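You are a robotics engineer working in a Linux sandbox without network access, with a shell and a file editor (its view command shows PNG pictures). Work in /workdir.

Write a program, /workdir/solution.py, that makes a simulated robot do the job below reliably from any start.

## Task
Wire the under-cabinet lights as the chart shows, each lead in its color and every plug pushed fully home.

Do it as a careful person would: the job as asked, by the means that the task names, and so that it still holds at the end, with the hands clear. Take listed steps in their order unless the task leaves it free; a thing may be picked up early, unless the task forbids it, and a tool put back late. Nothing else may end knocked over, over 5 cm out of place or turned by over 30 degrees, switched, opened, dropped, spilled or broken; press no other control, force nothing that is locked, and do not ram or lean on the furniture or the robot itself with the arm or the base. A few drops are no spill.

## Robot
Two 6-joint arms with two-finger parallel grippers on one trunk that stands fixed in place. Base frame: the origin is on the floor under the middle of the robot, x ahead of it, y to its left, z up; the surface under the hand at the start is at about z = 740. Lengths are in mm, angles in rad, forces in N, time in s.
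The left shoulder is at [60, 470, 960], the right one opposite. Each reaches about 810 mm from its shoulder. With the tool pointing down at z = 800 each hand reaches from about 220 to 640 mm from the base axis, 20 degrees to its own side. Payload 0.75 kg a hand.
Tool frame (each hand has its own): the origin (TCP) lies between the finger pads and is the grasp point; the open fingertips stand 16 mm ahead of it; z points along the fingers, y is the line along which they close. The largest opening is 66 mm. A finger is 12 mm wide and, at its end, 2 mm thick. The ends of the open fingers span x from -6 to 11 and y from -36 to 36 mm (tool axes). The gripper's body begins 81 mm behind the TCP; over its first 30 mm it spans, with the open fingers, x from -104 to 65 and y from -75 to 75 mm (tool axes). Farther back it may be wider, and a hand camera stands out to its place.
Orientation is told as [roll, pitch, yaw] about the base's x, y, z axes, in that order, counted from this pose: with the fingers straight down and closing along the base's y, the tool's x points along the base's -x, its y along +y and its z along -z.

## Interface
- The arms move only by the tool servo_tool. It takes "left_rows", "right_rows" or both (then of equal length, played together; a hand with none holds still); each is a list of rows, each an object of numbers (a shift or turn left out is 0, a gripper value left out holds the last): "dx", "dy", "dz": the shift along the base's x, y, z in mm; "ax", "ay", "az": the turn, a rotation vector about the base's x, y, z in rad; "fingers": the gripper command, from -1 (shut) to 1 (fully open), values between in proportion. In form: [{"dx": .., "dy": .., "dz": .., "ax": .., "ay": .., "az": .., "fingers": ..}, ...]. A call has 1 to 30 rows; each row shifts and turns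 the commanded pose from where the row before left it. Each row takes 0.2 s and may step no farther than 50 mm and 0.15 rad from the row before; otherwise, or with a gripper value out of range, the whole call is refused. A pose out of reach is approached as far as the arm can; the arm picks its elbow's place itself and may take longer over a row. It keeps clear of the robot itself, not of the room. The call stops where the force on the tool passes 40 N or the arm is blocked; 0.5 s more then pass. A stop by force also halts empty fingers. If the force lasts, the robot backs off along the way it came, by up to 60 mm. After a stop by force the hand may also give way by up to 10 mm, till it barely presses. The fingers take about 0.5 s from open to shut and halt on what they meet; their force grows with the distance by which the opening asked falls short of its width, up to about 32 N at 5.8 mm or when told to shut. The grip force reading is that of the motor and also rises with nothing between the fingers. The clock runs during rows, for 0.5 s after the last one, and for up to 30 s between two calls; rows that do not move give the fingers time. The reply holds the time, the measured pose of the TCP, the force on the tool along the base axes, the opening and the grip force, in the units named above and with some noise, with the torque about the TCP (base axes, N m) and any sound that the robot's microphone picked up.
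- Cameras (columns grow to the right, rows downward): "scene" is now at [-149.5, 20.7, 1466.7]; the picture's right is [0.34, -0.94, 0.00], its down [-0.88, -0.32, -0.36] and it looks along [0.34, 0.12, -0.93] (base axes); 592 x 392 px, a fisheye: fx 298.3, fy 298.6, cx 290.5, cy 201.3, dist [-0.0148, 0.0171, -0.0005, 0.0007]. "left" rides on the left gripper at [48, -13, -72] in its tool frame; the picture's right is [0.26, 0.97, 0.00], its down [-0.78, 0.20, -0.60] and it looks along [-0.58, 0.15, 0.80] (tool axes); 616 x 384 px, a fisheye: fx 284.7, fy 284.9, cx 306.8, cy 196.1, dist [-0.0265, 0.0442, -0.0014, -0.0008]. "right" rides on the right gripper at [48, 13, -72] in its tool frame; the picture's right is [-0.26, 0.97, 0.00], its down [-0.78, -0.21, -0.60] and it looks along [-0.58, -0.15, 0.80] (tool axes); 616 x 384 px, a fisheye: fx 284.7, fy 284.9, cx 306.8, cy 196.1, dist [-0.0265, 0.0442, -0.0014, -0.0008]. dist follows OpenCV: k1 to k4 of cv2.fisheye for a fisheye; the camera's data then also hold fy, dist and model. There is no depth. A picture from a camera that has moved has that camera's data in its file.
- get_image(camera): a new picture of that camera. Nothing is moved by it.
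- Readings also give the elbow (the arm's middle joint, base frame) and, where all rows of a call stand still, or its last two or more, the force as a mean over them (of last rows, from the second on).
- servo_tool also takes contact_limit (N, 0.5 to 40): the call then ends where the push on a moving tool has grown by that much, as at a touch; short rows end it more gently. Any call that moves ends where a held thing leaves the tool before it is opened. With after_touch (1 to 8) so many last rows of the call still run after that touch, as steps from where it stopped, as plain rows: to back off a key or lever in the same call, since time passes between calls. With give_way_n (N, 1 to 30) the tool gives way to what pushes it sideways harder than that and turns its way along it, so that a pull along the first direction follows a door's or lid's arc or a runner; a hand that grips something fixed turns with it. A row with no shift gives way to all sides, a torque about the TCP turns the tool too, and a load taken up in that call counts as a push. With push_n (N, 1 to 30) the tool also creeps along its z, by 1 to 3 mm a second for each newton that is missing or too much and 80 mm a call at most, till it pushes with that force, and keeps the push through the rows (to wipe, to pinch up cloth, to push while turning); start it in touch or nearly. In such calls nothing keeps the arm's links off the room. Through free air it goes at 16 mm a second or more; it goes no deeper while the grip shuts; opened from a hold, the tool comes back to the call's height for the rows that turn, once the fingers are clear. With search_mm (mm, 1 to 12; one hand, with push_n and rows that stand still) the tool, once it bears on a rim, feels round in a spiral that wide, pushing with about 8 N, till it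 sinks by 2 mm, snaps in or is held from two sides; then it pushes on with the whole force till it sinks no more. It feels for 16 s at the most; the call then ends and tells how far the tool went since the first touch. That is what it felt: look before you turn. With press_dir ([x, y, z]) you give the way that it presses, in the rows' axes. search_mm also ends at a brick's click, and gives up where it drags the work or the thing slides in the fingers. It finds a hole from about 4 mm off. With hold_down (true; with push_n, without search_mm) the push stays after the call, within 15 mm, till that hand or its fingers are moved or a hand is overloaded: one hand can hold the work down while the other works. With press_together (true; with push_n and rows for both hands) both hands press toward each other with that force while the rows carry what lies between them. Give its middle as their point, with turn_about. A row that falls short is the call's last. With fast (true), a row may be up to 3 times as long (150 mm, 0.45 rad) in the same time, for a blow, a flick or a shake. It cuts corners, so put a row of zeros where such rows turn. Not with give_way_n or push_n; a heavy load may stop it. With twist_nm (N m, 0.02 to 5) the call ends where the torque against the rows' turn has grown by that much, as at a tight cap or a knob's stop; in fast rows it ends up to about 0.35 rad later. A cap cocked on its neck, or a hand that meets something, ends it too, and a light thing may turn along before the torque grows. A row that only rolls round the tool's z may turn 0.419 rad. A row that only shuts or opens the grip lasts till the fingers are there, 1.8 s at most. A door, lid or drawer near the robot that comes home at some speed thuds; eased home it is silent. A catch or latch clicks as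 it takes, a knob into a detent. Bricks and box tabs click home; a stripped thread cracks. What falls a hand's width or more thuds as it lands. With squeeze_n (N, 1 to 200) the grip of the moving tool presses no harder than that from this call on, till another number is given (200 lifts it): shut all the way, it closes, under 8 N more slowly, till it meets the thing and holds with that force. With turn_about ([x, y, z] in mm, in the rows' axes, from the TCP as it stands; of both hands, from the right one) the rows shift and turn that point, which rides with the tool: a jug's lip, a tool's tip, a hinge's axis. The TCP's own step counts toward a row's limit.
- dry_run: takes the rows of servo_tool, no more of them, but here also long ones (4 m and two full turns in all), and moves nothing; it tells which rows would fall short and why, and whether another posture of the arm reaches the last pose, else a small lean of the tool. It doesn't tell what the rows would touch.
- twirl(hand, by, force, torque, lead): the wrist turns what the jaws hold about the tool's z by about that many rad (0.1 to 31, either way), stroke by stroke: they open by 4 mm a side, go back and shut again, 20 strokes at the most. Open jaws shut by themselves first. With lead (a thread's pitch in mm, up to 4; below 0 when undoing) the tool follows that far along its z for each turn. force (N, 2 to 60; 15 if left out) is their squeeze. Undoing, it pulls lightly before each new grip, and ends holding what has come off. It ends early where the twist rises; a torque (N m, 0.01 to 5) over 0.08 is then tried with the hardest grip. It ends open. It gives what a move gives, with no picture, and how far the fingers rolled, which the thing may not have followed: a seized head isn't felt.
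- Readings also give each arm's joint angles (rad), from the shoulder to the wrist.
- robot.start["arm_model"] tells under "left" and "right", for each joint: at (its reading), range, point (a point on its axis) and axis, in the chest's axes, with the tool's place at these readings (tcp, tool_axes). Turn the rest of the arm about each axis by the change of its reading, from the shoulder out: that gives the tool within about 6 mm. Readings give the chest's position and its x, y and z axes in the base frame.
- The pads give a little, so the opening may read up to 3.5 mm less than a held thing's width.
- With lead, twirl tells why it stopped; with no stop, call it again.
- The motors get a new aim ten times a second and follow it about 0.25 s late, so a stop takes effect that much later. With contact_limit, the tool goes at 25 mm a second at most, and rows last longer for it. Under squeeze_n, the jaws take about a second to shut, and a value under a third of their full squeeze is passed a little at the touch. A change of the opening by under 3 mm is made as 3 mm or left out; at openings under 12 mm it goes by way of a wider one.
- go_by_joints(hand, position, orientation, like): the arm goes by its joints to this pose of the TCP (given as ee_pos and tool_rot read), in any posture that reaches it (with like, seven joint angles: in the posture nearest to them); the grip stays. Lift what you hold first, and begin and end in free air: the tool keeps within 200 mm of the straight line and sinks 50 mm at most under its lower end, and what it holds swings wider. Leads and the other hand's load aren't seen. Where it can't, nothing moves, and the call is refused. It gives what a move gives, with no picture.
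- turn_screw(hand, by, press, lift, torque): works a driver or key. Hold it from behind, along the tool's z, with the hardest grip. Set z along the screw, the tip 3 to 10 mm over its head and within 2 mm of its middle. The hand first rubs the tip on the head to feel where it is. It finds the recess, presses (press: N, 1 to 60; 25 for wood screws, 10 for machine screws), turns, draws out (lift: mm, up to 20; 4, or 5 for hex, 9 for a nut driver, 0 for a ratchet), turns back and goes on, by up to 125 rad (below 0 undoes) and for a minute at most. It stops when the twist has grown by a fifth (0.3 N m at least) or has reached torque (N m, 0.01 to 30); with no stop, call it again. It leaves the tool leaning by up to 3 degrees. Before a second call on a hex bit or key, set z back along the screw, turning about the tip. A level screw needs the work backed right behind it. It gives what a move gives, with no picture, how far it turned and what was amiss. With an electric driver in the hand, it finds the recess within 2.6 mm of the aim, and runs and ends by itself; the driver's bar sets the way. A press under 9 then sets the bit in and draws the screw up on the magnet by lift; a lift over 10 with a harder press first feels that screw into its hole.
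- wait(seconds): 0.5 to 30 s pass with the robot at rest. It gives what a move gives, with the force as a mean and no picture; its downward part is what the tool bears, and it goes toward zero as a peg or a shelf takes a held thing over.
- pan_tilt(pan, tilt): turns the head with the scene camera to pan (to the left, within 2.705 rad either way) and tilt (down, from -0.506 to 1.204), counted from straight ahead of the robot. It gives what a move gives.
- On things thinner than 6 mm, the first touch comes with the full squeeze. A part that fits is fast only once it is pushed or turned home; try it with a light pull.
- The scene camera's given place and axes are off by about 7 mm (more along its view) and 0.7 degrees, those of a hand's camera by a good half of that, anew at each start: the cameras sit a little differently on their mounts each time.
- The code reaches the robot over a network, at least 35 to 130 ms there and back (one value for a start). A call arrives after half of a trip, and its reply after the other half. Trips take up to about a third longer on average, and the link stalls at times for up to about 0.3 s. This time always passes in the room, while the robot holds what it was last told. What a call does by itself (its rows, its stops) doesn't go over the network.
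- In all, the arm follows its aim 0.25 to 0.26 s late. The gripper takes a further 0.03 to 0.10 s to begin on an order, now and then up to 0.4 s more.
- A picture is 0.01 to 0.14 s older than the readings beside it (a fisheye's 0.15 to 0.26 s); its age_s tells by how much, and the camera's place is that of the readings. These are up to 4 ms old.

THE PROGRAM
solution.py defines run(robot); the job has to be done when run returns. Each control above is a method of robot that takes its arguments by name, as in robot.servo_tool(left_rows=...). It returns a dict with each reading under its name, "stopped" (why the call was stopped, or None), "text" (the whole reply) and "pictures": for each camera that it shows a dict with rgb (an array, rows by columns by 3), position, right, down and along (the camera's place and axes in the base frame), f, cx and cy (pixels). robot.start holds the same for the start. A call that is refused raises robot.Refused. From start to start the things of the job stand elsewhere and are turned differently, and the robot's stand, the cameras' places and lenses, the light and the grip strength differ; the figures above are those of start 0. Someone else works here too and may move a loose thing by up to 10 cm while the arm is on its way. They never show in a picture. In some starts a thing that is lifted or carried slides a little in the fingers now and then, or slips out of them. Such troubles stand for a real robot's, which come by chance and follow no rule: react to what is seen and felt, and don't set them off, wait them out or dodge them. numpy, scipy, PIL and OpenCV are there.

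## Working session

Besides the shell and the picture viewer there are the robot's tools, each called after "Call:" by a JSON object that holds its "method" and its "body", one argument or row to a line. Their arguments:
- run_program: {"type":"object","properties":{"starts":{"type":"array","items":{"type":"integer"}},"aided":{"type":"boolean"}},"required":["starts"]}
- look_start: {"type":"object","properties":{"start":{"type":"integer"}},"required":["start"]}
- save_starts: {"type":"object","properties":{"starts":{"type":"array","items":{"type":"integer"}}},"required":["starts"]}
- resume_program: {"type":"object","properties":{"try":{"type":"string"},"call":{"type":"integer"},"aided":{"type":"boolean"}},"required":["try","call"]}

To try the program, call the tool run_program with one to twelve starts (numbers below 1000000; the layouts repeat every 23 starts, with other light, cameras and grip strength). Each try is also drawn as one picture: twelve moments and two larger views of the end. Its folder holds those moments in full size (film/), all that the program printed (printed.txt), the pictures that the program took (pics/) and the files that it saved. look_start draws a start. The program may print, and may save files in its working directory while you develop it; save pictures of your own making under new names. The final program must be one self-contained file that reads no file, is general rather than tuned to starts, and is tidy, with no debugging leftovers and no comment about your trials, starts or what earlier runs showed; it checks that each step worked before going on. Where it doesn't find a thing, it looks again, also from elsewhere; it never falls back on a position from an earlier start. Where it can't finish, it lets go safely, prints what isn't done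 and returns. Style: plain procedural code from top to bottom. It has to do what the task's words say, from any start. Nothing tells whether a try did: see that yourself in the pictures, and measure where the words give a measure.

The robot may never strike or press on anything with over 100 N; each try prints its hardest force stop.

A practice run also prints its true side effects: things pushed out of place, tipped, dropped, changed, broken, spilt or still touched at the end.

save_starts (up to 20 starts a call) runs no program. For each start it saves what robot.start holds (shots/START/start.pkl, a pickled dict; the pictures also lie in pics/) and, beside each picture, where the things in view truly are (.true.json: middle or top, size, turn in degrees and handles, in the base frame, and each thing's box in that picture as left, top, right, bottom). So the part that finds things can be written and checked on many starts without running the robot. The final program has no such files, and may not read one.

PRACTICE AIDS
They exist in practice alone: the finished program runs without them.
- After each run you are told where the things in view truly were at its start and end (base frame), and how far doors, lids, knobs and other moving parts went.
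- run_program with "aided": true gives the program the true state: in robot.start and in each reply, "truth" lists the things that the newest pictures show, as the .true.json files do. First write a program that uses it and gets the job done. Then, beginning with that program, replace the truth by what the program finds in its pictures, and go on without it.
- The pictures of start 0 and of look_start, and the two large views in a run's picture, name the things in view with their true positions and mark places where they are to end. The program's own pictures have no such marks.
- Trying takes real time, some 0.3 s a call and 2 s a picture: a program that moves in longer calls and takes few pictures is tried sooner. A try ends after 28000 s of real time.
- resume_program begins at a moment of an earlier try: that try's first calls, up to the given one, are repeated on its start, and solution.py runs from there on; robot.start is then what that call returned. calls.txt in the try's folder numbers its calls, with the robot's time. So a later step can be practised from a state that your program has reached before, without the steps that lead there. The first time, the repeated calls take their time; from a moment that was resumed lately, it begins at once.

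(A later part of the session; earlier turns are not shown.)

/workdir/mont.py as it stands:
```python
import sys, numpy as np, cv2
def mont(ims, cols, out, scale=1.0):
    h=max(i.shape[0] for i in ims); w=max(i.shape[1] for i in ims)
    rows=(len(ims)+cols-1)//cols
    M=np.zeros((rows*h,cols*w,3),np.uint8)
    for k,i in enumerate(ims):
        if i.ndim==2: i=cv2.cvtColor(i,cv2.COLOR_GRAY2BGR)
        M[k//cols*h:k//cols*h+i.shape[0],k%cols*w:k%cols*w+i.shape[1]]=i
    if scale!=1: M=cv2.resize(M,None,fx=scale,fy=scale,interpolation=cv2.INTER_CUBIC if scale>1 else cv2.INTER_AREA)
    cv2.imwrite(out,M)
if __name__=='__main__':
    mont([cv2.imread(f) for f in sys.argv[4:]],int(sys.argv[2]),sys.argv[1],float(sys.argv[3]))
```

View /workdir/v/a.png

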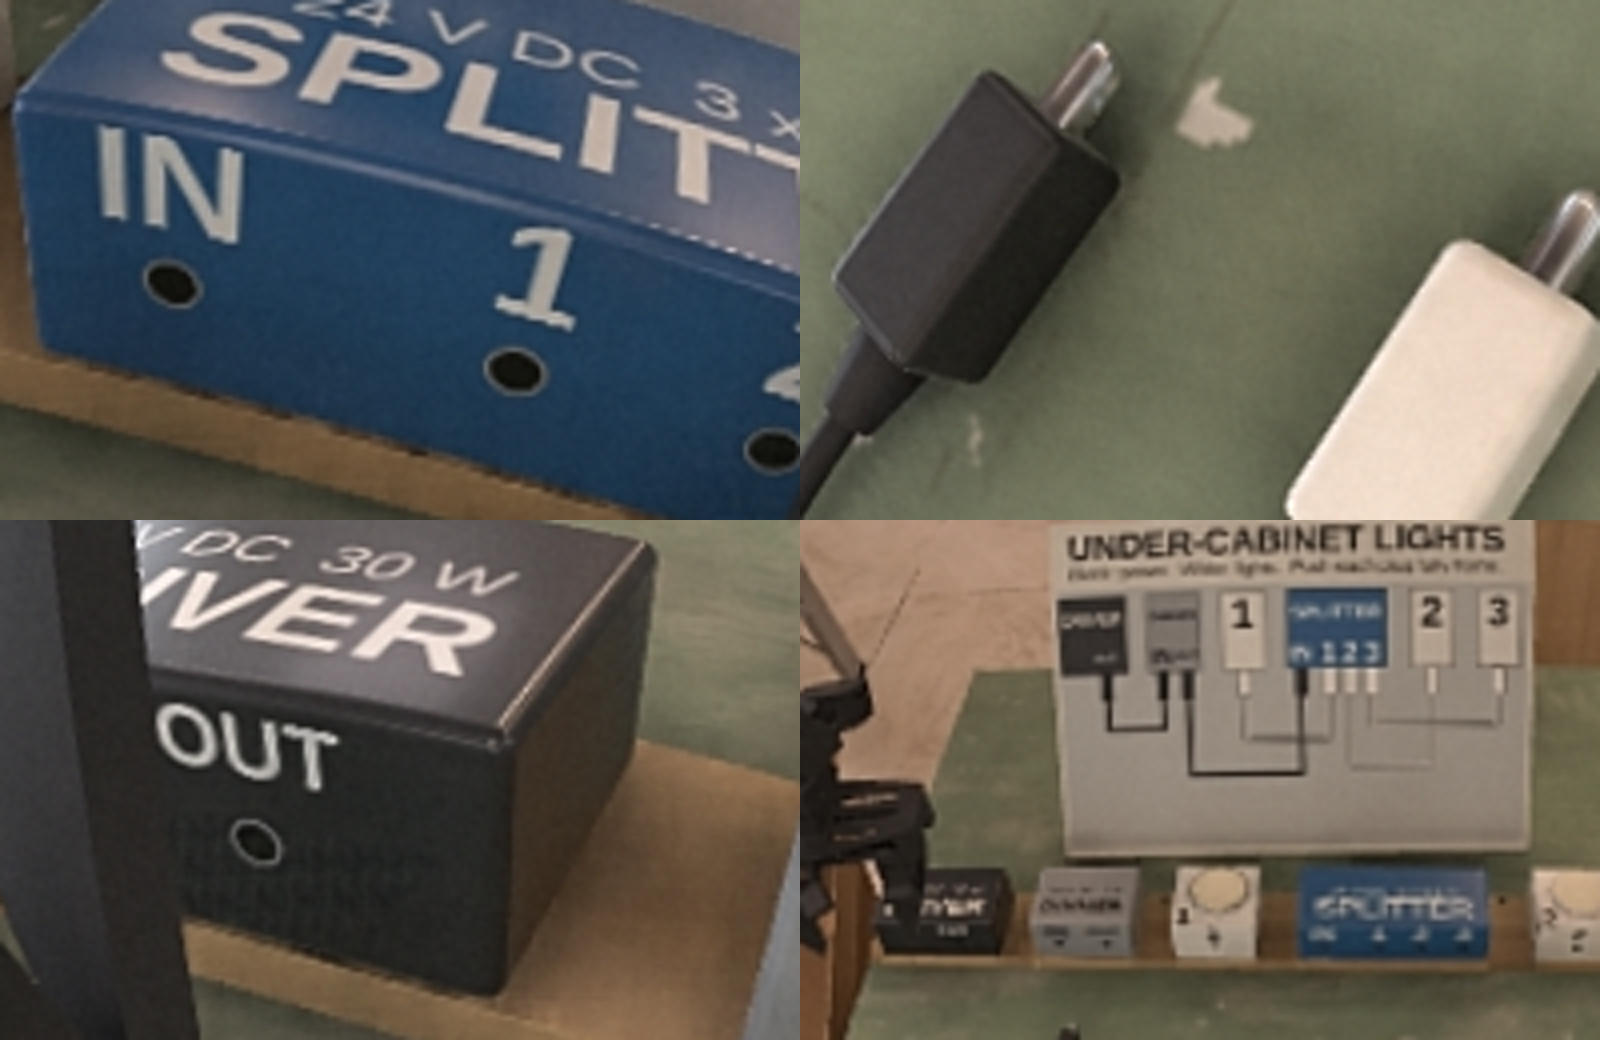

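```bash
cd /workdir; cat > kin.py <<'E'
import numpy as np
from scipy.spatial.transform import Rotation as Rot
R0=np.diag([-1.,1,-1])
def rmat(rpy): return Rot.from_euler('xyz',rpy).as_matrix()@R0
def rpy_of(R): return Rot.from_matrix(R@R0).as_euler('xyz')
def expm(w): return Rot.from_rotvec(w).as_matrix()
def logm(R): return Rot.from_matrix(R).as_rotvec()
IDX=[0,1,3,4,5,6]
def model(start,h):
    m=start['arm_model'][h]; c=np.array(start['chest position'])
    ax=np.array(m['axis'])[IDX]; ax/=np.linalg.norm(ax,axis=1)[:,None]
    return dict(at=np.array(m['at'])[IDX],pt=np.array(m['point'])[IDX]+c,ax=ax,rng=np.array(m['range'])[IDX],
        p=np.array(m['tcp'])+c,R=Rot.from_matrix(np.array(m['tool_axes']).T).as_matrix())
def fk(m,q):
    R=np.eye(3);t=np.zeros(3);A=[];P=[]
    for i in range(6):
        a=R@m['ax'][i];p=R@m['pt'][i]+t;A.append(a);P.append(p)
        Ri=expm(a*(q[i]-m['at'][i])); R=Ri@R; t=Ri@(t-p)+p
    p=R@m['p']+t; A=np.array(A);P=np.array(P)
    J=np.vstack([np.cross(A,p-P).T,A.T])
    return p,R@m['R'],J
def ik(m,p,R,q):
    q=np.array(q,float)
    for _ in range(40):
        pp,RR,J=fk(m,q); e=np.r_[p-pp,200*logm(R@RR.T)]
        if np.abs(e).max()<1e-3: break
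        Jw=J*np.array([1,1,1,200,200,200])[:,None]
        d=np.linalg.solve(Jw.T@Jw+1*np.eye(6),Jw.T@e)
        q+=d*min(1,0.4/np.abs(d).max())
    return q,np.linalg.norm(e)
E
python3 - <<'E'
import pickle,numpy as np
from kin import *
np.set_printoptions(precision=3,suppress=True,linewidth=170)
S=pickle.load(open('shots/0/start.pkl','rb'))
L=pickle.load(open('runs/004_start0/log.pkl','rb'))
for h in ('left','right'):
    m=model(S,h); pc=np.array(S[h+'_ee_pos']);Rc=rmat(S[h+'_tool_rot'])
    for n,k,r in L:
        if n=='servo_tool' and h+'_rows' in k:
            for w in k[h+'_rows']:
                pc=pc+[w['dx'],w['dy'],w['dz']];Rc=expm([w['ax'],w['ay'],w['az']])@Rc
            q0=np.array(r[h+'_joint angles'])[IDX]
            q,_=ik(m,np.array(r[h+'_ee_pos']),rmat(r[h+'_tool_rot']),q0)
            qc,_=ik(m,pc,Rc,q)
            J=fk(m,q)[2]
            tau=J[:3].T@np.array(r[h+'_contact_force'])/1000+J[3:].T@np.array(r[h+'_torque'])
            print(h[0],'q',q0,'fkerr',np.abs(q-q0).max().round(4),'dq',(qc-q)*1000,'tau',tau)
E
```

```text
l q [ 0.449 -0.038  2.     0.     1.197  0.442] fkerr 0.0017 dq [  1.067 -11.229   6.151   0.345 -10.573   5.984] tau [ 0.297 -0.111 -3.469  0.107 -1.933 -0.04 ]
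l q [ 0.447 -0.047  2.005  0.005  1.19   0.442] fkerr 0.0011 dq [  4.68  -15.32    8.054  -4.956 -13.856  13.579] tau [ 0.511  0.325 -3.099  0.207 -1.961 -0.039]
l q [ 0.45  -0.054  2.009  0.     1.182  0.459] fkerr 0.0013 dq [  4.358 -11.955   5.266  -4.7    -9.004   4.147] tau [-0.407  0.083 -3.552 -0.164 -2.11  -0.   ]
l q [0.51  0.265 1.93  0.    0.93  0.506] fkerr 0.0012 dq [  2.995  31.801 -25.487  -3.337  -7.124   6.054] tau [-0.199  0.676  3.276 -0.176  2.038 -0.06 ]
l q [ 0.702  0.476  1.63  -0.002  1.03   0.705] fkerr 0.0024 dq [  4.251  21.961 -29.47   -2.928  13.624   2.786] tau [-0.238  0.433  3.3   -0.061  1.919  0.011]
l q [ 0.853  0.689  1.246 -0.003  1.204  0.852] fkerr 0.0014 dq [  2.725  23.235 -47.585   1.538  33.397   1.193] tau [-0.382  1.109  4.074 -0.152  2.635 -0.028]
l q [0.942 1.002 0.648 0.    1.501 0.941] fkerr 0.0014 dq [  3.286  26.514 -61.864   2.327  35.617   2.265] tau [-0.183  3.057  5.101 -0.127  4.127 -0.028]
l q [ 0.908  1.176  0.489 -0.002  1.489  0.909] fkerr 0.0022 dq [ -0.55   41.403 -84.429   4.487  32.423  -3.769] tau [-0.006  2.491  4.397  0.083  4.477  0.031]
l q [0.815 0.874 1.164 0.    1.126 0.812] fkerr 0.0017 dq [ -3.593 -13.751 -41.019   6.938  23.42   -7.265] tau [ 0.312 -0.619 -4.338  0.058 -3.177  0.02 ]
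l q [0.665 0.641 1.545 0.012 0.958 0.656] fkerr 0.0021 dq [ -3.331 -21.337 -22.856   1.224  12.917  -2.628] tau [ 0.919  0.054 -3.894  0.294 -2.531  0.002]
l q [0.471 0.489 1.813 0.019 0.836 0.459] fkerr 0.0011 dq [  0.669 -12.788 -15.371  -8.668   2.146   5.495] tau [ 0.025  0.376 -3.381 -0.01  -2.063 -0.016]
l q [ 0.445 -0.042  1.974  0.005  1.19   0.436] fkerr 0.0009 dq [  6.269 -12.59    6.187 -10.608  -0.1    13.923] tau [ 0.112 -0.067 -3.205  0.147 -2.312  0.02 ]
r q [ 0.45  -0.042  1.993  0.009  1.204  0.447] fkerr 0.0013 dq [ -0.433  -8.841  15.248 -10.358 -19.527   3.377] tau [ 0.196 -0.236 -3.926  0.084 -2.152  0.003]
r q [ 0.508  0.274  1.936 -0.002  0.918  0.503] fkerr 0.0013 dq [  2.93   34.793 -31.856 -10.015   1.515  11.018] tau [-0.153  0.781  3.965 -0.043  2.469 -0.01 ]
r q [ 0.703  0.469  1.628 -0.003  1.037  0.707] fkerr 0.0013 dq [  1.238  31.994 -32.617  -5.328  13.792   3.874] tau [-0.358  0.945  4.059 -0.07   2.223  0.012]
r q [0.852 0.688 1.244 0.    1.21  0.848] fkerr 0.0033 dq [  1.08   33.151 -46.072  -2.124  25.858   4.745] tau [-0.434  1.402  4.565 -0.24   2.881 -0.039]
r q [0.942 1.    0.648 0.    1.497 0.941] fkerr 0.0012 dq [  1.835  33.82  -55.459  -0.632  31.102   4.837] tau [-0.163  3.622  6.011 -0.039  4.872 -0.029]
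r q [0.908 1.171 0.51  0.    1.47  0.909] fkerr 0.0047 dq [  -2.313   59.716 -111.881    0.137   53.62    -1.376] tau [0.129 2.958 5.233 0.135 5.082 0.071]
r q [0.812 0.897 1.119 0.002 1.157 0.813] fkerr 0.0012 dq [ -1.371 -27.974  -2.645  -0.201   1.675  -4.089] tau [ 0.089 -0.674 -4.957 -0.012 -3.78   0.011]
r q [0.668 0.632 1.55  0.012 0.958 0.656] fkerr 0.0022 dq [ -5.639 -22.694  -0.598  -5.781  -2.172  -2.085] tau [ 0.42   0.225 -4.002  0.094 -2.648 -0.018]
r q [0.473 0.49  1.817 0.019 0.829 0.457] fkerr 0.0016 dq [ -4.989 -12.362  -0.948 -16.629  -6.344   8.276] tau [ 0.529  0.75  -3.504  0.12  -2.242 -0.047]
```

```bash
cd /workdir; cat > exp_head.py <<'E'
import pickle, time, os
class Rig:
    def __init__(s,robot):
        s.robot=robot; s.log=[]; s.r=robot.start
        s.cmd={h:[np.array(s.r[h+'_ee_pos']),rmat(s.r[h+'_tool_rot'])] for h in ('left','right')}
        s.truth=s.r.get('truth')
    def call(s,name,**k):
        r=getattr(s.robot,name)(**k)
        if 'left_ee_pos' in r: s.r=r
        if r.get('truth'): s.truth=r['truth']
        s.log.append((name,k,r)); return r
    def pose(s,h): return np.array(s.r[h+'_ee_pos']),rmat(s.r[h+'_tool_rot'])
    def rows(s,d,w=(0,0,0),f=None,step=30,n=None):
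        d=np.array(d,float);w=np.array(w,float)
        n=n or int(max(np.linalg.norm(d)/step,np.linalg.norm(w)/0.1))+1
        rows=[dict(dx=d[0]/n,dy=d[1]/n,dz=d[2]/n,ax=w[0]/n,ay=w[1]/n,az=w[2]/n) for _ in range(n)]
        if f is not None:
            for q in rows:q['fingers']=f
        return rows
    def play(s,h,rows,tag='',**k):
        r=s.call('servo_tool',**{h+'_rows':rows},**k)
        for w in rows:
            s.cmd[h][0]=s.cmd[h][0]+[w.get('dx',0),w.get('dy',0),w.get('dz',0)]
            s.cmd[h][1]=expm([w.get('ax',0),w.get('ay',0),w.get('az',0)])@s.cmd[h][1]
        p,R=s.pose(h)
        print(tag,h[0],p,'lag',(s.cmd[h][0]-p).round(1),np.degrees(logm(s.cmd[h][1]@R.T)).round(1),'F',r[h+'_contact_force'],'w',r[h+'_width'],r['stopped'] or '')
        return r
    def cmd_to(s,h,p,R,f=None,step=30,tag='',**k):
        return s.play(h,s.rows(np.array(p)-s.cmd[h][0],logm(R@s.cmd[h][1].T),f,step),tag,**k)
    def meas_to(s,h,p,R,f=None,step=30,tag='',**k):
        p0,Ra=s.pose(h)
        return s.play(h,s.rows(np.array(p)-p0,logm(R@Ra.T),f,step),tag,**k)
    def pic(s,c): return s.call('get_image',camera=c)['pictures'][c]
    def save(s): pickle.dump((s.robot.start,s.log),open('log.pkl','wb'))
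def tool(yaw,roll,pitch):
    y,r,p=np.radians([yaw,roll,pitch])
    return expm([0,0,y])@expm([r,0,0])@expm([0,-p,0])@R0
E
cat > exp1.py <<'E'
def run(robot):
    g=Rig(robot); h='left'
    g.cmd_to('right',[330,-330,950],tool(0,0,0))
    g.cmd_to(h,[480,40,840],tool(0,-20,25))
    for i in range(2): g.play(h,[{}],'zero')
    g.call('wait',seconds=3); print(g.pose(h)[0])
    for ax in 'xyz':
        for sg,n in ((1,6),(-1,10),(1,10),(-1,6)):
            for i in range(n): g.play(h,[{'d'+ax:2.0*sg}],ax+str(sg))
    g.save()
E
cat kin.py exp_head.py exp1.py > solution.py
```

```text
(no output)
```

Call:
{"method": "run_program", "body": {
  "starts": [0]
}}

```text
start 0: the program ran to its end; ended at 92 s after 101 calls; force stops 0; side effects: none; picture: runs/005_start0/film.png
truly, at the start (base frame, mm): black lead middle [235.0, 291.0, 743.0]; black plug middle [299.0, 387.0, 747.0], turned -57.0 degrees; black plug middle [343.0, 308.0, 747.0], turned -57.0 degrees; black lead middle [288.0, 206.0, 743.0]; black plug middle [403.0, 229.0, 747.0], turned -100.0 degrees; black plug middle [373.0, 143.0, 747.0], turned -100.0 degrees; white lead middle [273.0, 70.0, 743.0]; white plug middle [380.0, 92.0, 747.0], turned -99.0 degrees; white plug middle [368.0, 16.0, 747.0], turned -99.0 degrees; white lead middle [261.0, -27.0, 743.0]; white plug middle [375.0, -40.0, 747.0], turned -118.0 degrees; white plug middle [322.0, -113.0, 747.0], turned -118.0 degrees; white lead middle [295.0, -276.0, 743.0]; white plug middle [399.0, -227.0, 747.0], turned -88.0 degrees; white plug middle [398.0, -317.0, 747.0], turned -88.0 degrees; wiring chart middle [714.0, 58.0, 873.0], turned -88.0 degrees
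truly, at the end (base frame, mm): black lead middle [235.0, 291.0, 743.0]; black plug middle [299.0, 387.0, 747.0], turned -57.0 degrees; black plug middle [343.0, 308.0, 747.0], turned -57.0 degrees; black lead middle [288.0, 206.0, 743.0]; black plug middle [403.0, 229.0, 747.0], turned -100.0 degrees; black plug middle [373.0, 143.0, 747.0], turned -100.0 degrees; white lead middle [273.0, 70.0, 743.0]; white plug middle [380.0, 92.0, 747.0], turned -99.0 degrees; white plug middle [368.0, 16.0, 747.0], turned -99.0 degrees; white lead middle [261.0, -27.0, 743.0]; white plug middle [375.0, -40.0, 747.0], turned -118.0 degrees; white plug middle [322.0, -113.0, 747.0], turned -118.0 degrees; white lead middle [295.0, -276.0, 743.0]; white plug middle [399.0, -227.0, 747.0], turned -88.0 degrees; white plug middle [398.0, -317.0, 747.0], turned -88.0 degrees; wiring chart middle [714.0, 58.0, 873.0], turned -88.0 degrees
1.  -0.2] F [-0.7, 1.7, -4.7] w 66.0 
z1 l [474.8  46.6 831. ] lag [ 5.2 -6.6 21. ] [-1.6 -1.1 -0.3] F [-3.0, 2.6, -5.4] w 66.0 
z-1 l [474.7  46.2 831.5] lag [ 5.3 -6.2 18.5] [-1.6 -1.1 -0.3] F [0.0, -0.8, -3.6] w 66.0 
z-1 l [475.1  45.7 832.1] lag [ 4.9 -5.7 15.9] [-1.4 -0.9 -0.2] F [0.7, -0.5, -0.7] w 66.0 
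z-1 l [475.8  45.2 832.8] lag [ 4.2 -5.2 13.2] [-1.3 -0.7 -0.1] F [3.0, -2.5, -1.6] w 66.0 
z-1 l [476.1  44.9 833.1] lag [ 3.9 -4.9 10.9] [-1.2 -0.6 -0.2] F [1.0, -1.2, -0.8] w 66.0 
z-1 l [476.5  44.2 833.5] lag [ 3.5 -4.2  8.5] [-1.  -0.5 -0.1] F [2.0, -0.4, -0.2] w 66.0 
z-1 l [477.2  43.6 834.3] lag [ 2.8 -3.6  5.7] [-0.8 -0.2 -0.2] F [3.6, -5.0, 1.7] w 66.0 
z-1 l [477.5  43.4 834. ] lag [ 2.5 -3.4  4. ] [-0.5  0.  -0.3] F [4.1, -4.9, 2.4] w 66.0 
z-1 l [477.7  42.6 833.9] lag [ 2.3 -2.6  2.1] [-0.4  0.1 -0.2] F [0.4, -0.7, 2.5] w 66.0 
z-1 l [477.8  42.4 833.9] lag [ 2.2 -2.4  0.1] [-0.4  0.1 -0.2] F [-0.9, 2.3, 3.1] w 66.0 
z-1 l [478.3  42.2 833.1] lag [ 1.7 -2.2 -1.1] [-0.2  0.4 -0.2] F [-1.9, 2.5, 3.3] w 66.0 
z1 l [478.2  42.2 832.8] lag [ 1.8 -2.2  1.2] [-0.3  0.3 -0.2] F [1.8, -1.5, 3.3] w 66.0 
z1 l [478.   42.2 832.6] lag [ 2.  -2.2  3.4] [-0.3  0.3 -0.3] F [0.7, -0.7, 1.8] w 66.0 
z1 l [477.2  42.9 832. ] lag [ 2.8 -2.9  6. ] [-0.5  0.  -0.3] F [-4.5, 4.7, -0.3] w 66.0 
z1 l [477.   43.1 831.8] lag [ 3.  -3.1  8.2] [-0.5 -0.1 -0.3] F [-0.4, 1.2, -1.6] w 66.0 
z1 l [476.2  43.7 831.2] lag [ 3.8 -3.7 10.8] [-0.7 -0.3 -0.2] F [-0.2, 0.7, -1.8] w 66.0 
z1 l [475.9  44.2 830.9] lag [ 4.1 -4.2 13.1] [-0.9 -0.5 -0.2] F [0.1, 0.2, -2.1] w 66.0 
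z1 l [474.9  44.8 830.7] lag [ 5.1 -4.8 15.3] [-1.2 -0.7 -0.2] F [-0.6, 0.2, -3.8] w 66.0 
z1 l [474.6  45.2 830.6] lag [ 5.4 -5.2 17.4] [-1.3 -0.8 -0.2] F [0.3, -0.7, -4.8] w 66.0 
z1 l [474.2  45.9 830.1] lag [ 5.8 -5.9 19.9] [-1.5 -1.  -0.2] F [-1.8, 2.7, -4.8] w 66.0 
z1 l [474.1  46.1 830.3] lag [ 5.9 -6.1 21.7] [-1.5 -1.1 -0.2] F [1.2, -2.1, -5.3] w 66.0 
z-1 l [474.2  46.  830.6] lag [ 5.8 -6.  19.4] [-1.5 -1.1 -0.2] F [0.0, 0.6, -4.0] w 66.0 
z-1 l [474.4  45.6 831.1] lag [ 5.6 -5.6 16.9] [-1.5 -1.  -0.2] F [0.3, -0.5, -2.1] w 66.0 
z-1 l [474.9  45.3 831.6] lag [ 5.1 -5.3 14.4] [-1.4 -0.8 -0.2] F [-0.1, 0.6, -0.9] w 66.0 
z-1 l [475.3  44.9 832.1] lag [ 4.7 -4.9 11.9] [-1.3 -0.7 -0.1] F [-4.2, 4.7, 0.9] w 66.0 
z-1 l [475.9  44.1 832.6] lag [ 4.1 -4.1  9.4] [-1.  -0.5 -0.1] F [-2.6, 1.6, -0.3] w 66.0 
z-1 l [476.4  43.5 833.1] lag [ 3.6 -3.5  6.9] [-0.9 -0.3 -0.2] F [-0.7, 0.8, 2.3] w 66.0
```

```bash
cd /workdir; python3 -c "import matplotlib; print(matplotlib.__version__)"; cat > ana1.py <<'E'
import pickle,numpy as np,sys
from kin import *
np.set_printoptions(precision=1,suppress=True,linewidth=170)
S,L=pickle.load(open(sys.argv[1]+'/log.pkl','rb'))
h='left'
m=model(S,h); pc=np.array(S[h+'_ee_pos']);Rc=rmat(S[h+'_tool_rot']);q00=None
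for i,(n,k,r) in enumerate(L):
    if n=='servo_tool' and h+'_rows' in k:
        for w in k[h+'_rows']:
            pc=pc+[w.get(a,0) for a in ('dx','dy','dz')];Rc=expm([w.get(a,0) for a in('ax','ay','az')])@Rc
        q0=np.array(r[h+'_joint angles'])[IDX]
        q,_=ik(m,np.array(r[h+'_ee_pos']),rmat(r[h+'_tool_rot']),q0)
        qc,_=ik(m,pc,Rc,q)
        if q00 is None:q00=q;print(q0.tolist())
        if i%int(sys.argv[2])==0: print(i,'q',(q-q00)*1000,'dq',(qc-q)*1000, r[h+'_contact_force'])
E
python3 ana1.py runs/005_start0 2
```

```text
[0.833, 0.67, 1.422, -0.216, 0.527, 1.072]
2 q [ 1.5  2.6 -2.5 -6.8 -3.3  3.7] dq [ -1.7   9.7 -28.7  20.5   9.7 -19.6] [-8.0, 8.8, 3.4]
6 q [  0.1  12.5 -17.6  -0.9  -4.6  -3.9] dq [ -6.2   8.2 -29.5  22.8  17.3 -24.8] [-9.2, 10.0, 1.8]
8 q [ -6.   18.  -35.1   9.6   3.7 -19.8] dq [ -5.9  11.1 -28.2  20.3  15.6 -21.5] [-9.0, 9.0, 2.0]
10 q [-12.3  29.7 -54.8  18.2  11.4 -31.4] dq [ -5.4   8.2 -24.9  19.6  14.7 -22.3] [-10.3, 10.9, 1.1]
12 q [-10.8  29.1 -46.9  10.5  11.4 -22. ] dq [ -1.1   0.1 -16.4  19.4   7.8 -19.3] [4.2, -4.4, 1.8]
14 q [ -4.7  29.4 -30.9   2.2   6.   -9.5] dq [ -1.3  -8.7 -16.2  19.7   6.7 -19.2] [7.2, -6.8, -1.1]
16 q [  0.8  28.4 -15.9  -4.6  -0.8   2.3] dq [ -1.  -16.1 -15.3  18.3   7.2 -18.2] [7.5, -7.7, -1.6]
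18 q [  7.4  28.3  -4.2 -17.4  -4.9  18.2] dq [ -1.6 -24.2 -11.4  22.7   5.1 -21. ] [10.2, -10.3, -2.3]
20 q [  9.4  25.4  13.  -16.8 -11.9  20.5] dq [  2.4 -29.4 -13.3  13.5   6.2 -10. ] [10.6, -11.9, -4.8]
22 q [  9.2  26.3   8.1 -12.2  -9.2  14.1] dq [ -3.4 -22.2 -23.7  17.5   9.5 -16.9] [-2.9, 1.5, -5.1]
24 q [ 4.9 25.9 -8.6 -5.6 -7.   4.7] dq [ -5.1 -13.6 -22.6  19.3  13.4 -20.6] [-4.4, 5.0, -3.1]
26 q [ -1.2  24.9 -21.    1.6  -0.9  -8. ] dq [ -4.9  -4.2 -26.   20.3  13.6 -20.8] [-7.5, 6.3, -1.7]
28 q [ -7.   25.  -38.5   9.2   7.1 -20.6] dq [ -4.9   4.1 -24.8  20.7  12.2 -20.8] [-9.3, 7.9, 0.2]
30 q [-12.5  27.7 -54.3  18.8  13.5 -33.1] dq [ -5.2  10.2 -25.4  18.9  12.6 -20.6] [-10.7, 9.5, 1.2]
32 q [-11.3  27.6 -53.3  12.3  12.2 -25.4] dq [ -0.7   1.5  -9.9  17.6   7.1 -16. ] [3.6, -2.8, 2.5]
34 q [ -5.1  27.1 -37.1   3.6   8.8 -11.3] dq [ -1.   -6.4 -10.   18.3   3.9 -17.5] [5.7, -6.2, 1.2]
36 q [ -0.9  26.1 -13.5  -2.4   0.7  -1.6] dq [  0.8 -13.8 -17.8  16.    5.7 -14.3] [9.0, -9.7, -1.5]
38 q [-0.7 25.7  0.9 -2.3 -7.4 -2.1] dq [ -4.9 -22.4 -15.   18.5   4.9 -19.9] [8.9, -10.9, -4.2]
40 q [ -7.7  21.2  22.    0.8 -20.4  -9.7] dq [ -3.5 -26.7 -19.3  18.1   9.1 -18.5] [9.5, -12.6, -5.1]
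42 q [ -9.1  14.1  37.1  -2.9 -28.2  -5.1] dq [ -7.6 -28.5 -17.9  24.8   8.4 -29.7] [9.4, -12.7, -4.8]
44 q [-10.6  14.1  29.1  -2.7 -27.7  -7.4] dq [ -0.6 -19.7 -26.4  21.7  16.5 -20.8] [-3.1, 4.4, -3.4]
46 q [ -5.2  13.5  16.   -2.6 -20.5  -3.6] dq [ -0.5 -10.2 -30.1  18.8  18.  -18.3] [-4.1, 5.7, -2.9]
48 q [-0.2 13.8 -1.9 -4.3 -9.5  2.3] dq [  0.   -1.5 -29.3  18.   15.9 -18.2] [-5.5, 8.2, -1.0]
50 q [  6.7  14.  -16.9  -9.7  -0.2  10.3] dq [ -1.5   7.5 -31.7  21.   15.6 -20.4] [-7.2, 9.9, 1.4]
52 q [ 10.5  16.  -34.5 -11.1   9.9  13.1] dq [  0.1  14.8 -31.9  20.2  14.7 -17.8] [-9.2, 10.7, 0.6]
54 q [ 10.2  17.2 -31.5 -10.9   9.8  12.3] dq [ -5.    4.3 -17.1  22.2   5.6 -22.4] [2.8, -4.5, 1.8]
56 q [  5.6  18.2 -18.7  -4.9   2.1   5.2] dq [ -5.8  -5.9 -12.5  18.6   4.3 -21.1] [4.8, -5.5, 0.7]
58 q [ 0.8 17.2 -5.3 -6.2 -6.5  2.2] dq [ -6.4 -13.9  -8.9  22.4   4.  -24.2] [6.0, -7.4, -0.5]
60 q [ -4.8  15.9  17.1  -4.7 -20.3  -2.4] dq [ -6.4 -21.5 -14.4  23.6   9.  -25.8] [7.3, -8.6, -2.8]
62 q [ -9.6  15.7  30.4  -1.8 -25.9  -7.7] dq [ -7.1 -30.  -11.2  23.7   6.2 -27.1] [8.6, -11.6, -4.3]
64 q [-10.2  15.2  29.6   2.1 -25.9 -10.6] dq [ -0.9 -20.8 -26.9  16.9  14.7 -17.6] [-1.6, 3.3, -5.4]
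66 q [ -7.3  14.9  13.3  -0.4 -17.4  -7.1] dq [  1.6 -11.6 -27.4  16.6  14.9 -14.8] [-3.6, 6.0, -2.6]
68 q [ 0.8 15.3 -6.3 -5.6 -8.5  2.4] dq [ -1.   -3.  -24.9  19.2  14.9 -18.3] [-6.5, 8.2, 0.0]
70 q [  0.7  15.4 -10.4  -2.1   0.1   2. ] dq [ -0.9  -9.9 -23.2  18.9  15.2 -21.5] [-4.8, 7.0, -1.4]
72 q [  1.7  15.2 -11.4  -0.2  11.    0.2] dq [ -1.9 -16.3 -24.9  19.9  13.4 -23.2] [-0.7, 0.9, -4.4]
74 q [  1.2  14.4 -13.    4.6  20.6  -6.7] dq [ -1.4 -22.  -26.1  18.1  13.  -19.8] [-3.0, 2.6, -5.4]
76 q [  1.5  13.5 -14.    5.5  18.1  -8.1] dq [ -1.7 -14.6 -22.3  14.2   6.4 -15. ] [0.7, -0.5, -0.7]
78 q [  1.7  13.4 -14.9   0.7  12.9  -3.9] dq [ -1.9  -7.8 -18.7  16.1   2.5 -15.6] [1.0, -1.2, -0.8]
80 q [  1.9  12.9 -14.6  -3.4   3.1   0.2] dq [ -2.   -0.5 -16.6  17.    3.3 -16.1] [3.6, -5.0, 1.7]
82 q [  2.9  14.2 -12.4 -11.2  -7.8   9.9] dq [ -3.1   5.  -16.6  21.7   5.3 -22.1] [0.4, -0.7, 2.5]
84 q [  2.4  15.8 -10.2 -13.4 -17.1  11.5] dq [ -2.6  10.3 -16.7  20.7   5.7 -20. ] [-1.9, 2.5, 3.3]
86 q [  3.3  16.9 -11.2 -15.6 -14.6  15.3] dq [ -3.4   2.3 -17.8  26.1  12.1 -27.6] [0.7, -0.7, 1.8]
88 q [  2.7  16.5 -10.5  -7.9  -8.5   8.7] dq [ -2.8  -4.2 -20.8  21.6  14.9 -24.6] [-0.4, 1.2, -1.6]
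90 q [  2.8  16.7 -11.   -4.4   1.3   4.1] dq [ -3.  -11.1 -22.7  21.1  14.1 -23.6] [0.1, 0.2, -2.1]
92 q [  3.2  15.1 -10.   -0.1   9.7  -0.1] dq [ -3.3 -16.2 -26.3  19.9  14.7 -22.9] [0.3, -0.7, -4.8]
94 q [  2.4  14.7 -10.4   4.4  16.2  -5.1] dq [ -2.6 -22.3 -28.7  18.3  17.4 -21.4] [1.2, -2.1, -5.3]
96 q [  3.2  14.7 -12.9   1.4  17.9  -2.8] dq [ -3.4 -15.8 -23.4  18.4   6.6 -20.3] [0.3, -0.5, -2.1]
98 q [  2.7  14.1 -13.3   0.4  12.6  -3.9] dq [ -2.9  -8.6 -20.3  16.3   2.8 -15.6] [-4.2, 4.7, 0.9]
100 q [  3.2  14.7 -14.9  -3.9   5.1   1.7] dq [ -3.3  -2.4 -16.3  17.5   1.3 -17.7] [-0.7, 0.8, 2.3]Traceback (most recent call last):
  File "<string>", line 1, in <module>
    import matplotlib; print(matplotlib.__version__)
    ^^^^^^^^^^^^^^^^^
ModuleNotFoundError: No module named 'matplotlib'
```

```bash
cd /workdir; cat > ana2.py <<'E'
import pickle,numpy as np,sys
from kin import *
np.set_printoptions(precision=2,suppress=True,linewidth=170)
S,L=pickle.load(open(sys.argv[1]+'/log.pkl','rb'))
h='left'
m=model(S,h); pc=np.array(S[h+'_ee_pos']);Rc=rmat(S[h+'_tool_rot']);D=[];W=[];T=[]
for i,(n,k,r) in enumerate(L):
    if n=='servo_tool' and h+'_rows' in k:
        for w in k[h+'_rows']:
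            pc=pc+[w.get(a,0) for a in ('dx','dy','dz')];Rc=expm([w.get(a,0) for a in('ax','ay','az')])@Rc
        q0=np.array(r[h+'_joint angles'])[IDX]
        q,_=ik(m,np.array(r[h+'_ee_pos']),rmat(r[h+'_tool_rot']),q0)
        qc,_=ik(m,pc,Rc,q)
        J=fk(m,q)[2];J[:3]/=1000
        w=np.r_[r[h+'_contact_force'],r[h+'_torque']]
        D.append(qc-q);W.append(w);T.append(J.T@w)
D=np.array(D);W=np.array(W);T=np.array(T)
A=np.c_[D,np.ones(len(D))]
for nm,Y in(('W',W),('tau',T)):
    c=np.linalg.lstsq(A,Y,rcond=None)[0]
    print(nm);print(c.T);print('res',(Y-A@c).std(0),'sd',Y.std(0))
print(J)
print(np.linalg.inv(J.T))
print(np.linalg.inv(J[:3,:3].T))
for i in range(8,34,2): print(D[i]*1000,W[i],T[i])
E
python3 ana2.py runs/005_start0 2
```

```text
W
[[ 618.42 -218.35  492.76   12.13 -294.88 -321.52    6.35]
 [-269.91  255.93 -525.33  -57.98  359.33  271.36   -6.53]
 [  52.57  210.88   95.77   74.36  -95.54   -8.97    2.19]
 [  -0.97   -1.59   -2.81   14.15  -48.24   -2.29    0.11]
 [  10.79   -0.83   -3.44   12.34  -41.08    1.66    0.17]
 [   6.16   -0.3    -2.41    4.28  -15.83   -2.86   -0.01]]
res [2.32 2.68 0.66 0.1  0.09 0.03] sd [5.91 6.73 2.59 0.23 0.19 0.07]
tau
[[-153.78  -13.94   11.16   15.06  -10.95   23.67   -0.01]
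 [ -93.42  -82.09 -153.53  -44.97   54.55   49.05   -2.21]
 [-195.14   32.89 -270.52  -37.02  120.71  126.19   -3.46]
 [ -22.55   -1.07  -12.76    2.02   -2.12    9.85   -0.14]
 [ -91.74   36.66 -136.63   -0.     24.66   67.03   -1.56]
 [   8.74    0.17   -1.96    1.42   -5.55   -0.92   -0.01]]
res [0.32 0.5  1.08 0.06 0.54 0.03] sd [0.5  1.38 2.49 0.09 1.26 0.03]
[[-0.43 -0.09 -0.22 -0.08 -0.09  0.  ]
 [-0.42  0.09  0.24 -0.06  0.15  0.  ]
 [-0.   -0.6  -0.36 -0.02 -0.09 -0.  ]
 [ 0.    0.74  0.74 -0.58  0.8  -0.42]
 [ 0.    0.67  0.67  0.64  0.57  0.3 ]
 [-1.    0.    0.    0.5   0.19  0.86]]
[[-1.49  2.03 -3.88  2.09  1.52 -3.29]
 [-1.35 -2.24  4.28  0.51 -2.24 -1.38]
 [-0.   -1.74 -0.52  0.84  2.21 -0.98]
 [ 0.23  0.28 -0.76 -0.9   1.31  0.5 ]
 [-0.26  0.2  -0.71  1.93  1.02 -1.65]
 [ 0.2   0.07 -0.13 -1.1   0.29  1.98]]
[[-1.24  1.72 -2.86]
 [-1.13 -1.77  2.93]
 [ 0.   -2.2   0.87]]
[ -5.39   8.17 -24.9   19.55  14.65 -22.32] [-10.3   10.9    1.1   -0.22  -0.2   -0.05] [-0.2   0.87  4.    0.11  2.14 -0.01]
[ -1.14   0.13 -16.37  19.35   7.82 -19.32] [ 4.2  -4.4   1.8   0.22  0.2   0.04] [ 0.04 -1.55 -2.28 -0.09 -0.91  0.  ]
[ -1.33  -8.68 -16.22  19.72   6.74 -19.23] [ 7.2  -6.8  -1.1   0.24  0.23  0.07] [-0.27 -0.29 -2.44 -0.11 -1.23  0.03]
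[ -0.99 -16.06 -15.3   18.29   7.19 -18.25] [ 7.5  -7.7  -1.6   0.3   0.24  0.09] [-0.07 -0.1  -2.54 -0.1  -1.29  0.02]
[ -1.64 -24.22 -11.44  22.71   5.09 -21.04] [ 10.2  -10.3   -2.3    0.23   0.23   0.11] [-0.19 -0.31 -3.62 -0.13 -1.92  0.06]
[  2.44 -29.4  -13.3   13.54   6.22  -9.98] [ 10.6  -11.9   -4.8    0.26   0.22   0.03] [ 0.36  0.91 -3.29 -0.09 -1.99 -0.02]
[ -3.4  -22.17 -23.67  17.49   9.48 -16.93] [-2.9   1.5  -5.1  -0.03 -0.08 -0.01] [ 0.62  3.36  2.73  0.21  0.88 -0.02]
[ -5.11 -13.56 -22.57  19.26  13.38 -20.58] [-4.4   5.   -3.1  -0.24 -0.24 -0.06] [-0.14  2.4   2.94  0.08  1.1  -0.02]
[ -4.88  -4.22 -26.05  20.27  13.63 -20.76] [-7.5   6.3  -1.7  -0.23 -0.22 -0.04] [ 0.6   1.96  3.42  0.24  1.46 -0.  ]
[ -4.95   4.14 -24.8   20.7   12.17 -20.78] [-9.3   7.9   0.2  -0.2  -0.23 -0.07] [ 0.7   1.09  3.46  0.2   1.69 -0.04]
[ -5.18  10.17 -25.43  18.88  12.55 -20.56] [-10.7    9.5    1.2   -0.21  -0.21  -0.07] [ 0.58  0.71  3.72  0.21  1.96 -0.03]
[ -0.65   1.54  -9.94  17.62   7.11 -15.99] [ 3.6  -2.8   2.5  -0.04  0.09 -0.01] [-0.33 -2.03 -2.29 -0.09 -0.97  0.04]
[ -1.03  -6.42 -10.01  18.29   3.87 -17.46] [ 5.7  -6.2   1.2   0.27  0.23  0.04] [ 0.15 -1.43 -2.76 -0.1  -1.2  -0.01]
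```

```bash
cd /workdir; cat > exp2.py <<'E'
def run(robot):
    g=Rig(robot); h='left'; m=model(robot.start,h)
    g.cmd_to('right',[330,-330,950],tool(0,0,0))
    for P,R in (([500,20,850],tool(0,-25,25)),([450,330,850],tool(0,0,25))):
        g.cmd_to(h,P,R)
        q=ik(m,*g.cmd[h],np.array(g.r[h+'_joint angles'])[IDX])[0]
        for j,st in enumerate([.005,.012,.006,.008,.006,.008]):
            for sg in [3,1,1,-1,-1,-1,-1,-1,-1,-1,-1,1,1,1,1,1,1,1,1,-5]:
                q[j]+=sg*st
                p,R,_=fk(m,q)
                g.cmd_to(h,p,R,tag=f'j{j}')
    g.save()
    print('\n'*3000)
E
cat kin.py exp_head.py exp2.py > solution.py
```

```text
(no output)
```

Call:
{"method": "run_program", "body": {
  "starts": [0,1]
}}

```text
start 0: the program ran to its end; ended at 216 s after 243 calls; force stops 0; side effects: none; picture: runs/006_start0/film.png
truly, at the start (base frame, mm): black lead middle [235.0, 291.0, 743.0]; black plug middle [299.0, 387.0, 747.0], turned -57.0 degrees; black plug middle [343.0, 308.0, 747.0], turned -57.0 degrees; black lead middle [288.0, 206.0, 743.0]; black plug middle [403.0, 229.0, 747.0], turned -100.0 degrees; black plug middle [373.0, 143.0, 747.0], turned -100.0 degrees; white lead middle [273.0, 70.0, 743.0]; white plug middle [380.0, 92.0, 747.0], turned -99.0 degrees; white plug middle [368.0, 16.0, 747.0], turned -99.0 degrees; white lead middle [261.0, -27.0, 743.0]; white plug middle [375.0, -40.0, 747.0], turned -118.0 degrees; white plug middle [322.0, -113.0, 747.0], turned -118.0 degrees; white lead middle [295.0, -276.0, 743.0]; white plug middle [399.0, -227.0, 747.0], turned -88.0 degrees; white plug middle [398.0, -317.0, 747.0], turned -88.0 degrees; wiring chart middle [714.0, 58.0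, 873.0], turned -88.0 degrees
truly, at the end (base frame, mm): black lead middle [235.0, 291.0, 743.0]; black plug middle [299.0, 387.0, 747.0], turned -57.0 degrees; black plug middle [343.0, 308.0, 747.0], turned -57.0 degrees; black lead middle [288.0, 206.0, 743.0]; black plug middle [403.0, 229.0, 747.0], turned -100.0 degrees; black plug middle [373.0, 143.0, 747.0], turned -100.0 degrees; white lead middle [273.0, 70.0, 743.0]; white plug middle [380.0, 92.0, 747.0], turned -99.0 degrees; white plug middle [368.0, 16.0, 747.0], turned -99.0 degrees; white lead middle [261.0, -27.0, 743.0]; white plug middle [375.0, -40.0, 747.0], turned -118.0 degrees; white plug middle [322.0, -113.0, 747.0], turned -118.0 degrees; white lead middle [295.0, -276.0, 743.0]; white plug middle [399.0, -227.0, 747.0], turned -88.0 degrees; white plug middle [398.0, -317.0, 747.0], turned -88.0 degrees; wiring chart middle [714.0, 58.0, 873.0], turned -88.0 degrees

start 1: the program ran to its end; ended at 215 s after 243 calls; force stops 0; side effects: none; picture: runs/006_start1/film.png
truly, at the start (base frame, mm): black lead middle [324.0, 355.0, 743.0]; black plug middle [424.0, 413.0, 747.0], turned -82.0 degrees; black plug middle [429.0, 323.0, 747.0], turned -82.0 degrees; black lead middle [260.0, 193.0, 743.0]; black plug middle [348.0, 270.0, 747.0], turned -70.0 degrees; black plug middle [365.0, 180.0, 747.0], turned -70.0 degrees; white lead middle [314.0, 16.0, 743.0]; white plug middle [379.0, 108.0, 747.0], turned -58.0 degrees; white plug middle [423.0, 30.0, 747.0], turned -58.0 degrees; white lead middle [294.0, -96.0, 744.0]; white plug middle [387.0, -23.0, 747.0], turned -74.0 degrees; white plug middle [396.0, -115.0, 747.0], turned -70.0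 degrees; white lead middle [318.0, -178.0, 744.0]; white plug middle [433.0, -173.0, 747.0], turned -106.0 degrees; white plug middle [396.0, -254.0, 747.0], turned -111.0 degrees
truly, at the end (base frame, mm): black lead middle [324.0, 355.0, 743.0]; black plug middle [424.0, 413.0, 747.0], turned -82.0 degrees; black plug middle [429.0, 323.0, 747.0], turned -82.0 degrees; black lead middle [260.0, 193.0, 743.0]; black plug middle [348.0, 270.0, 747.0], turned -70.0 degrees; black plug middle [365.0, 180.0, 747.0], turned -70.0 degrees; white lead middle [314.0, 16.0, 743.0]; white plug middle [379.0, 108.0, 747.0], turned -58.0 degrees; white plug middle [423.0, 30.0, 747.0], turned -58.0 degrees; white lead middle [294.0, -96.0, 744.0]; white plug middle [387.0, -23.0, 747.0], turned -74.0 degrees; white plug middle [396.0, -115.0, 747.0], turned -70.0 degrees; white lead middle [318.0, -178.0, 744.0]; white plug middle [433.0, -173.0, 747.0], turned -106.0 degrees; white plug middle [396.0, -254.0, 747.0], turned -111.0 degrees; wiring chart middle [741.0, -4.0, 873.0], turned -83.0 degrees
```

```bash
cd /workdir; cat > plot.py <<'E'
import numpy as np,cv2
def plot(curves,w=300,h=240,title=''):
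    im=np.full((h,w,3),255,np.uint8)
    X=np.concatenate([np.ravel(c[0]) for c in curves]);Y=np.concatenate([np.ravel(c[1]) for c in curves])
    x0,x1,y0,y1=X.min(),X.max()+1e-9,Y.min(),Y.max()+1e-9
    f=lambda x,y:(int(30+(x-x0)/(x1-x0)*(w-40)),int(h-20-(y-y0)/(y1-y0)*(h-40)))
    if y0<0<y1: cv2.line(im,f(x0,0),f(x1,0),(200,200,200))
    if x0<0<x1: cv2.line(im,f(0,y0),f(0,y1),(200,200,200))
    cols=[(255,0,0),(0,0,255),(0,150,0),(0,0,0),(255,0,255),(0,180,180)]
    for k,c in enumerate(curves):
        P=[f(a,b) for a,b in zip(c[0],c[1])]
        if len(c)<3:
            for a,b in zip(P,P[1:]): cv2.line(im,a,b,cols[k%6],1,cv2.LINE_AA)
        for a in P: cv2.circle(im,a,2,cols[k%6],-1)
    cv2.putText(im,f'{title} y {y0:.3g}..{y1:.3g}',(2,12),0,.42,(0,0,0))
    cv2.putText(im,f'x {x0:.3g}..{x1:.3g}',(2,h-4),0,.42,(0,0,0))
    return im
E
cat > ana3.py <<'E'
import pickle,numpy as np,sys
from kin import *
from plot import plot
from mont import mont
np.set_printoptions(precision=2,suppress=True,linewidth=170)
ims=[]
for d in sys.argv[1:]:
  S,L=pickle.load(open(d+'/log.pkl','rb'))
  h='left'
  m=model(S,h); pc=np.array(S[h+'_ee_pos']);Rc=rmat(S[h+'_tool_rot']);Q=[];C=[];W=[];Js=[]
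  for i,(n,k,r) in enumerate(L):
    if n=='servo_tool' and h+'_rows' in k:
        for w in k[h+'_rows']:
            pc=pc+[w.get(a,0) for a in ('dx','dy','dz')];Rc=expm([w.get(a,0) for a in('ax','ay','az')])@Rc
        q0=np.array(r[h+'_joint angles'])[IDX]
        q,_=ik(m,np.array(r[h+'_ee_pos']),rmat(r[h+'_tool_rot']),q0)
        qc,_=ik(m,pc,Rc,q)
        J=fk(m,q)[2];J[:3]/=1000
        Q.append(q);C.append(qc);W.append(np.r_[r[h+'_contact_force'],r[h+'_torque']]);Js.append(J)
  Q,C,W=map(np.array,(Q,C,W))
  for o in (1,122):
    for j in range(6):
        s=slice(o+20*j,o+20*j+20)
        ims.append(plot([((C[s,j]-C[o,j])*1000,(C[s,j]-Q[s,j])*1000)],title=f'dq{j}'))
        dq=(C-Q)[s,j]; A=np.c_[dq,np.ones(20)]
        c=np.linalg.lstsq(A,W[s],rcond=None)[0][0]
        J=Js[o]
        print(o,j,'dW/dq',c,'JT',J.T@c,'JpT',J[:3].T@c[:3])
mont(ims,6,'v/a.png')
E
python3 ana3.py runs/006_start0 runs/006_start1
```

```text
1 0 dW/dq [ 96.27   8.6  -16.15   8.7    5.61   1.43] JT [-48.77  13.56  -1.23  -8.49   3.81  -0.31] JpT [-47.34   3.36 -11.43  -7.56  -6.54   0.  ]
1 1 dW/dq [-148.19  145.69  192.26    2.31    2.16    0.42] JT [  4.11 -93.18  -8.01   0.45  15.75   0.21] JpT [  4.53 -96.35 -11.17   0.24  12.57   0.01]
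1 2 dW/dq [ 574.27 -608.25   96.85   -2.15   -0.07   -0.16] JT [   1.39 -157.91 -288.57   -4.5  -150.11    0.67] JpT [   1.23 -156.28 -286.94   -5.68 -148.41   -0.07]
1 3 dW/dq [-107.71  131.38  -19.26   -2.3    -2.64   -1.37] JT [-6.3  27.97 54.56 -0.96 26.69 -1.16] JpT [-7.67 31.46 58.05 -0.   30.26  0.01]
1 4 dW/dq [ 65.54 -71.4  -76.79 -21.82 -15.06  -0.52] JT [  1.51  10.62 -25.99   3.31 -33.74   2.93] JpT [ 0.99 36.87  0.27  0.26 -7.41 -0.  ]
1 5 dW/dq [-142.03  150.37  -12.13   -2.87   -5.92   -3.46] JT [ 3.18 25.14 60.33 -2.4  29.09 -3.9 ] JpT [-0.28 31.26 66.45  1.3  35.38  0.02]
122 0 dW/dq [360.1  -23.55 -90.11   0.75  -2.69  -4.53] JT [ -37.24   -4.8  -110.03  -20.41  -47.44   -4.45] JpT [ -41.77   -2.68 -107.91  -15.9   -44.74   -0.  ]
122 1 dW/dq [-206.58   79.12  287.33   -1.09   -0.7    -0.66] JT [ -0.55 -92.35   4.97  -0.31  20.09  -0.16] JpT [ -1.22 -91.25   6.08  -0.33  21.48   0.01]
122 2 dW/dq [ 832.26 -400.9   195.92   -3.43    0.17    0.26] JT [  36.17 -189.29 -423.18  -23.54 -177.38    1.57] JpT [  36.43 -188.   -421.89  -25.95 -175.36   -0.04]
122 3 dW/dq [ 4.96 21.77 -6.3   4.48  1.33 -1.03] JT [-8.03  6.21  6.73 -4.59  6.34 -2.74] JpT [-9.06  3.12  3.64 -1.4   2.79  0.  ]
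122 4 dW/dq [ 296.46 -119.43  -31.61  -20.64  -22.55   -8.97] JT [  12.97  -53.64 -146.78   -8.15  -85.24    0.06] JpT [   4.01  -24.5  -117.63   -8.21  -53.38   -0.01]
122 5 dW/dq [-120.67   25.07   16.05    3.49    2.33   -0.05] JT [ 7.45 11.1  46.63  3.09 22.12 -1.44] JpT [ 7.4   7.51 43.04  4.65 18.22  0.  ]
1 0 dW/dq [179.13  14.59 -54.77  -5.17  -4.53   0.9 ] JT [-87.9   14.76 -19.2  -13.17 -16.45   1.21] JpT [-87.    21.64 -12.33 -13.75  -9.69   0.01]
1 1 dW/dq [-143.47  143.47  242.88    4.15    2.16    0.86] JT [   1.83 -124.15  -27.45   -1.26   10.86   -0.2 ] JpT [   2.7  -128.66  -31.96   -0.54    6.24    0.  ]
1 2 dW/dq [ 779.66 -847.79    9.86   -3.28   -4.77   -1.23] JT [  15.99 -141.72 -353.45   -6.51 -196.79   -1.54] JpT [  14.76 -136.07 -347.8    -4.82 -191.12   -0.1 ]
1 3 dW/dq [ 134.81 -124.34  -11.16   10.95    4.62   -0.35] JT [ -6.7   -2.49 -39.2   -5.91 -17.39  -3.15] JpT [ -7.05 -13.66 -50.36  -2.12 -28.65  -0.01]
1 4 dW/dq [ 253.3  -287.6   -39.28  -16.08  -14.57   -3.21] JT [  13.26  -40.4  -121.17   -1.62  -80.86   -1.44] JpT [ 10.05 -18.71 -99.48  -0.42 -58.98  -0.03]
1 5 dW/dq [-118.39  125.78   -9.65    0.29   -5.61   -4.07] JT [ 3.1  21.91 51.67 -4.68 25.78 -5.58] JpT [-0.97 25.51 55.27  0.99 29.54  0.02]
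122 0 dW/dq [ -7.93 235.66 -53.35  -3.29  -2.48  -1.91] JT [-87.93  30.52  53.93 -11.88  33.41  -0.35] JpT [-89.83  34.16  57.57 -11.89  37.85   0.03]
122 1 dW/dq [-175.8    37.81  272.79    0.49    0.19   -0.02] JT [ 10.48 -91.38  -8.66   0.4   12.41  -0.22] JpT [ 10.46 -91.76  -9.04   0.67  11.96   0.  ]
122 2 dW/dq [ 722.28 -342.26  158.9    -2.52   -0.59   -0.07] JT [  29.26 -158.35 -362.44  -21.92 -151.85    0.93] JpT [  29.19 -156.74 -360.84  -23.3  -149.77   -0.04]
122 3 dW/dq [-145.35  166.98  -58.    -13.29  -17.13   -9.04] JT [-34.7   25.83  75.34  -3.39  22.41  -2.76] JpT [-43.74  46.98  96.49  -0.35  45.7    0.02]
122 4 dW/dq [176.97 -99.12 -79.26 -18.63 -22.32  -6.86] JT [ 19.91 -18.8  -85.21  -1.57 -61.82   1.39] JpT [ 13.04   9.31 -57.09  -1.93 -32.06  -0.01]
122 5 dW/dq [-82.26  47.1   10.79  -2.53  -1.64  -1.15] JT [-5.31  3.84 31.62  1.79 13.42 -0.  ] JpT [-6.46  6.4  34.18  1.48 16.55  0.01]
```

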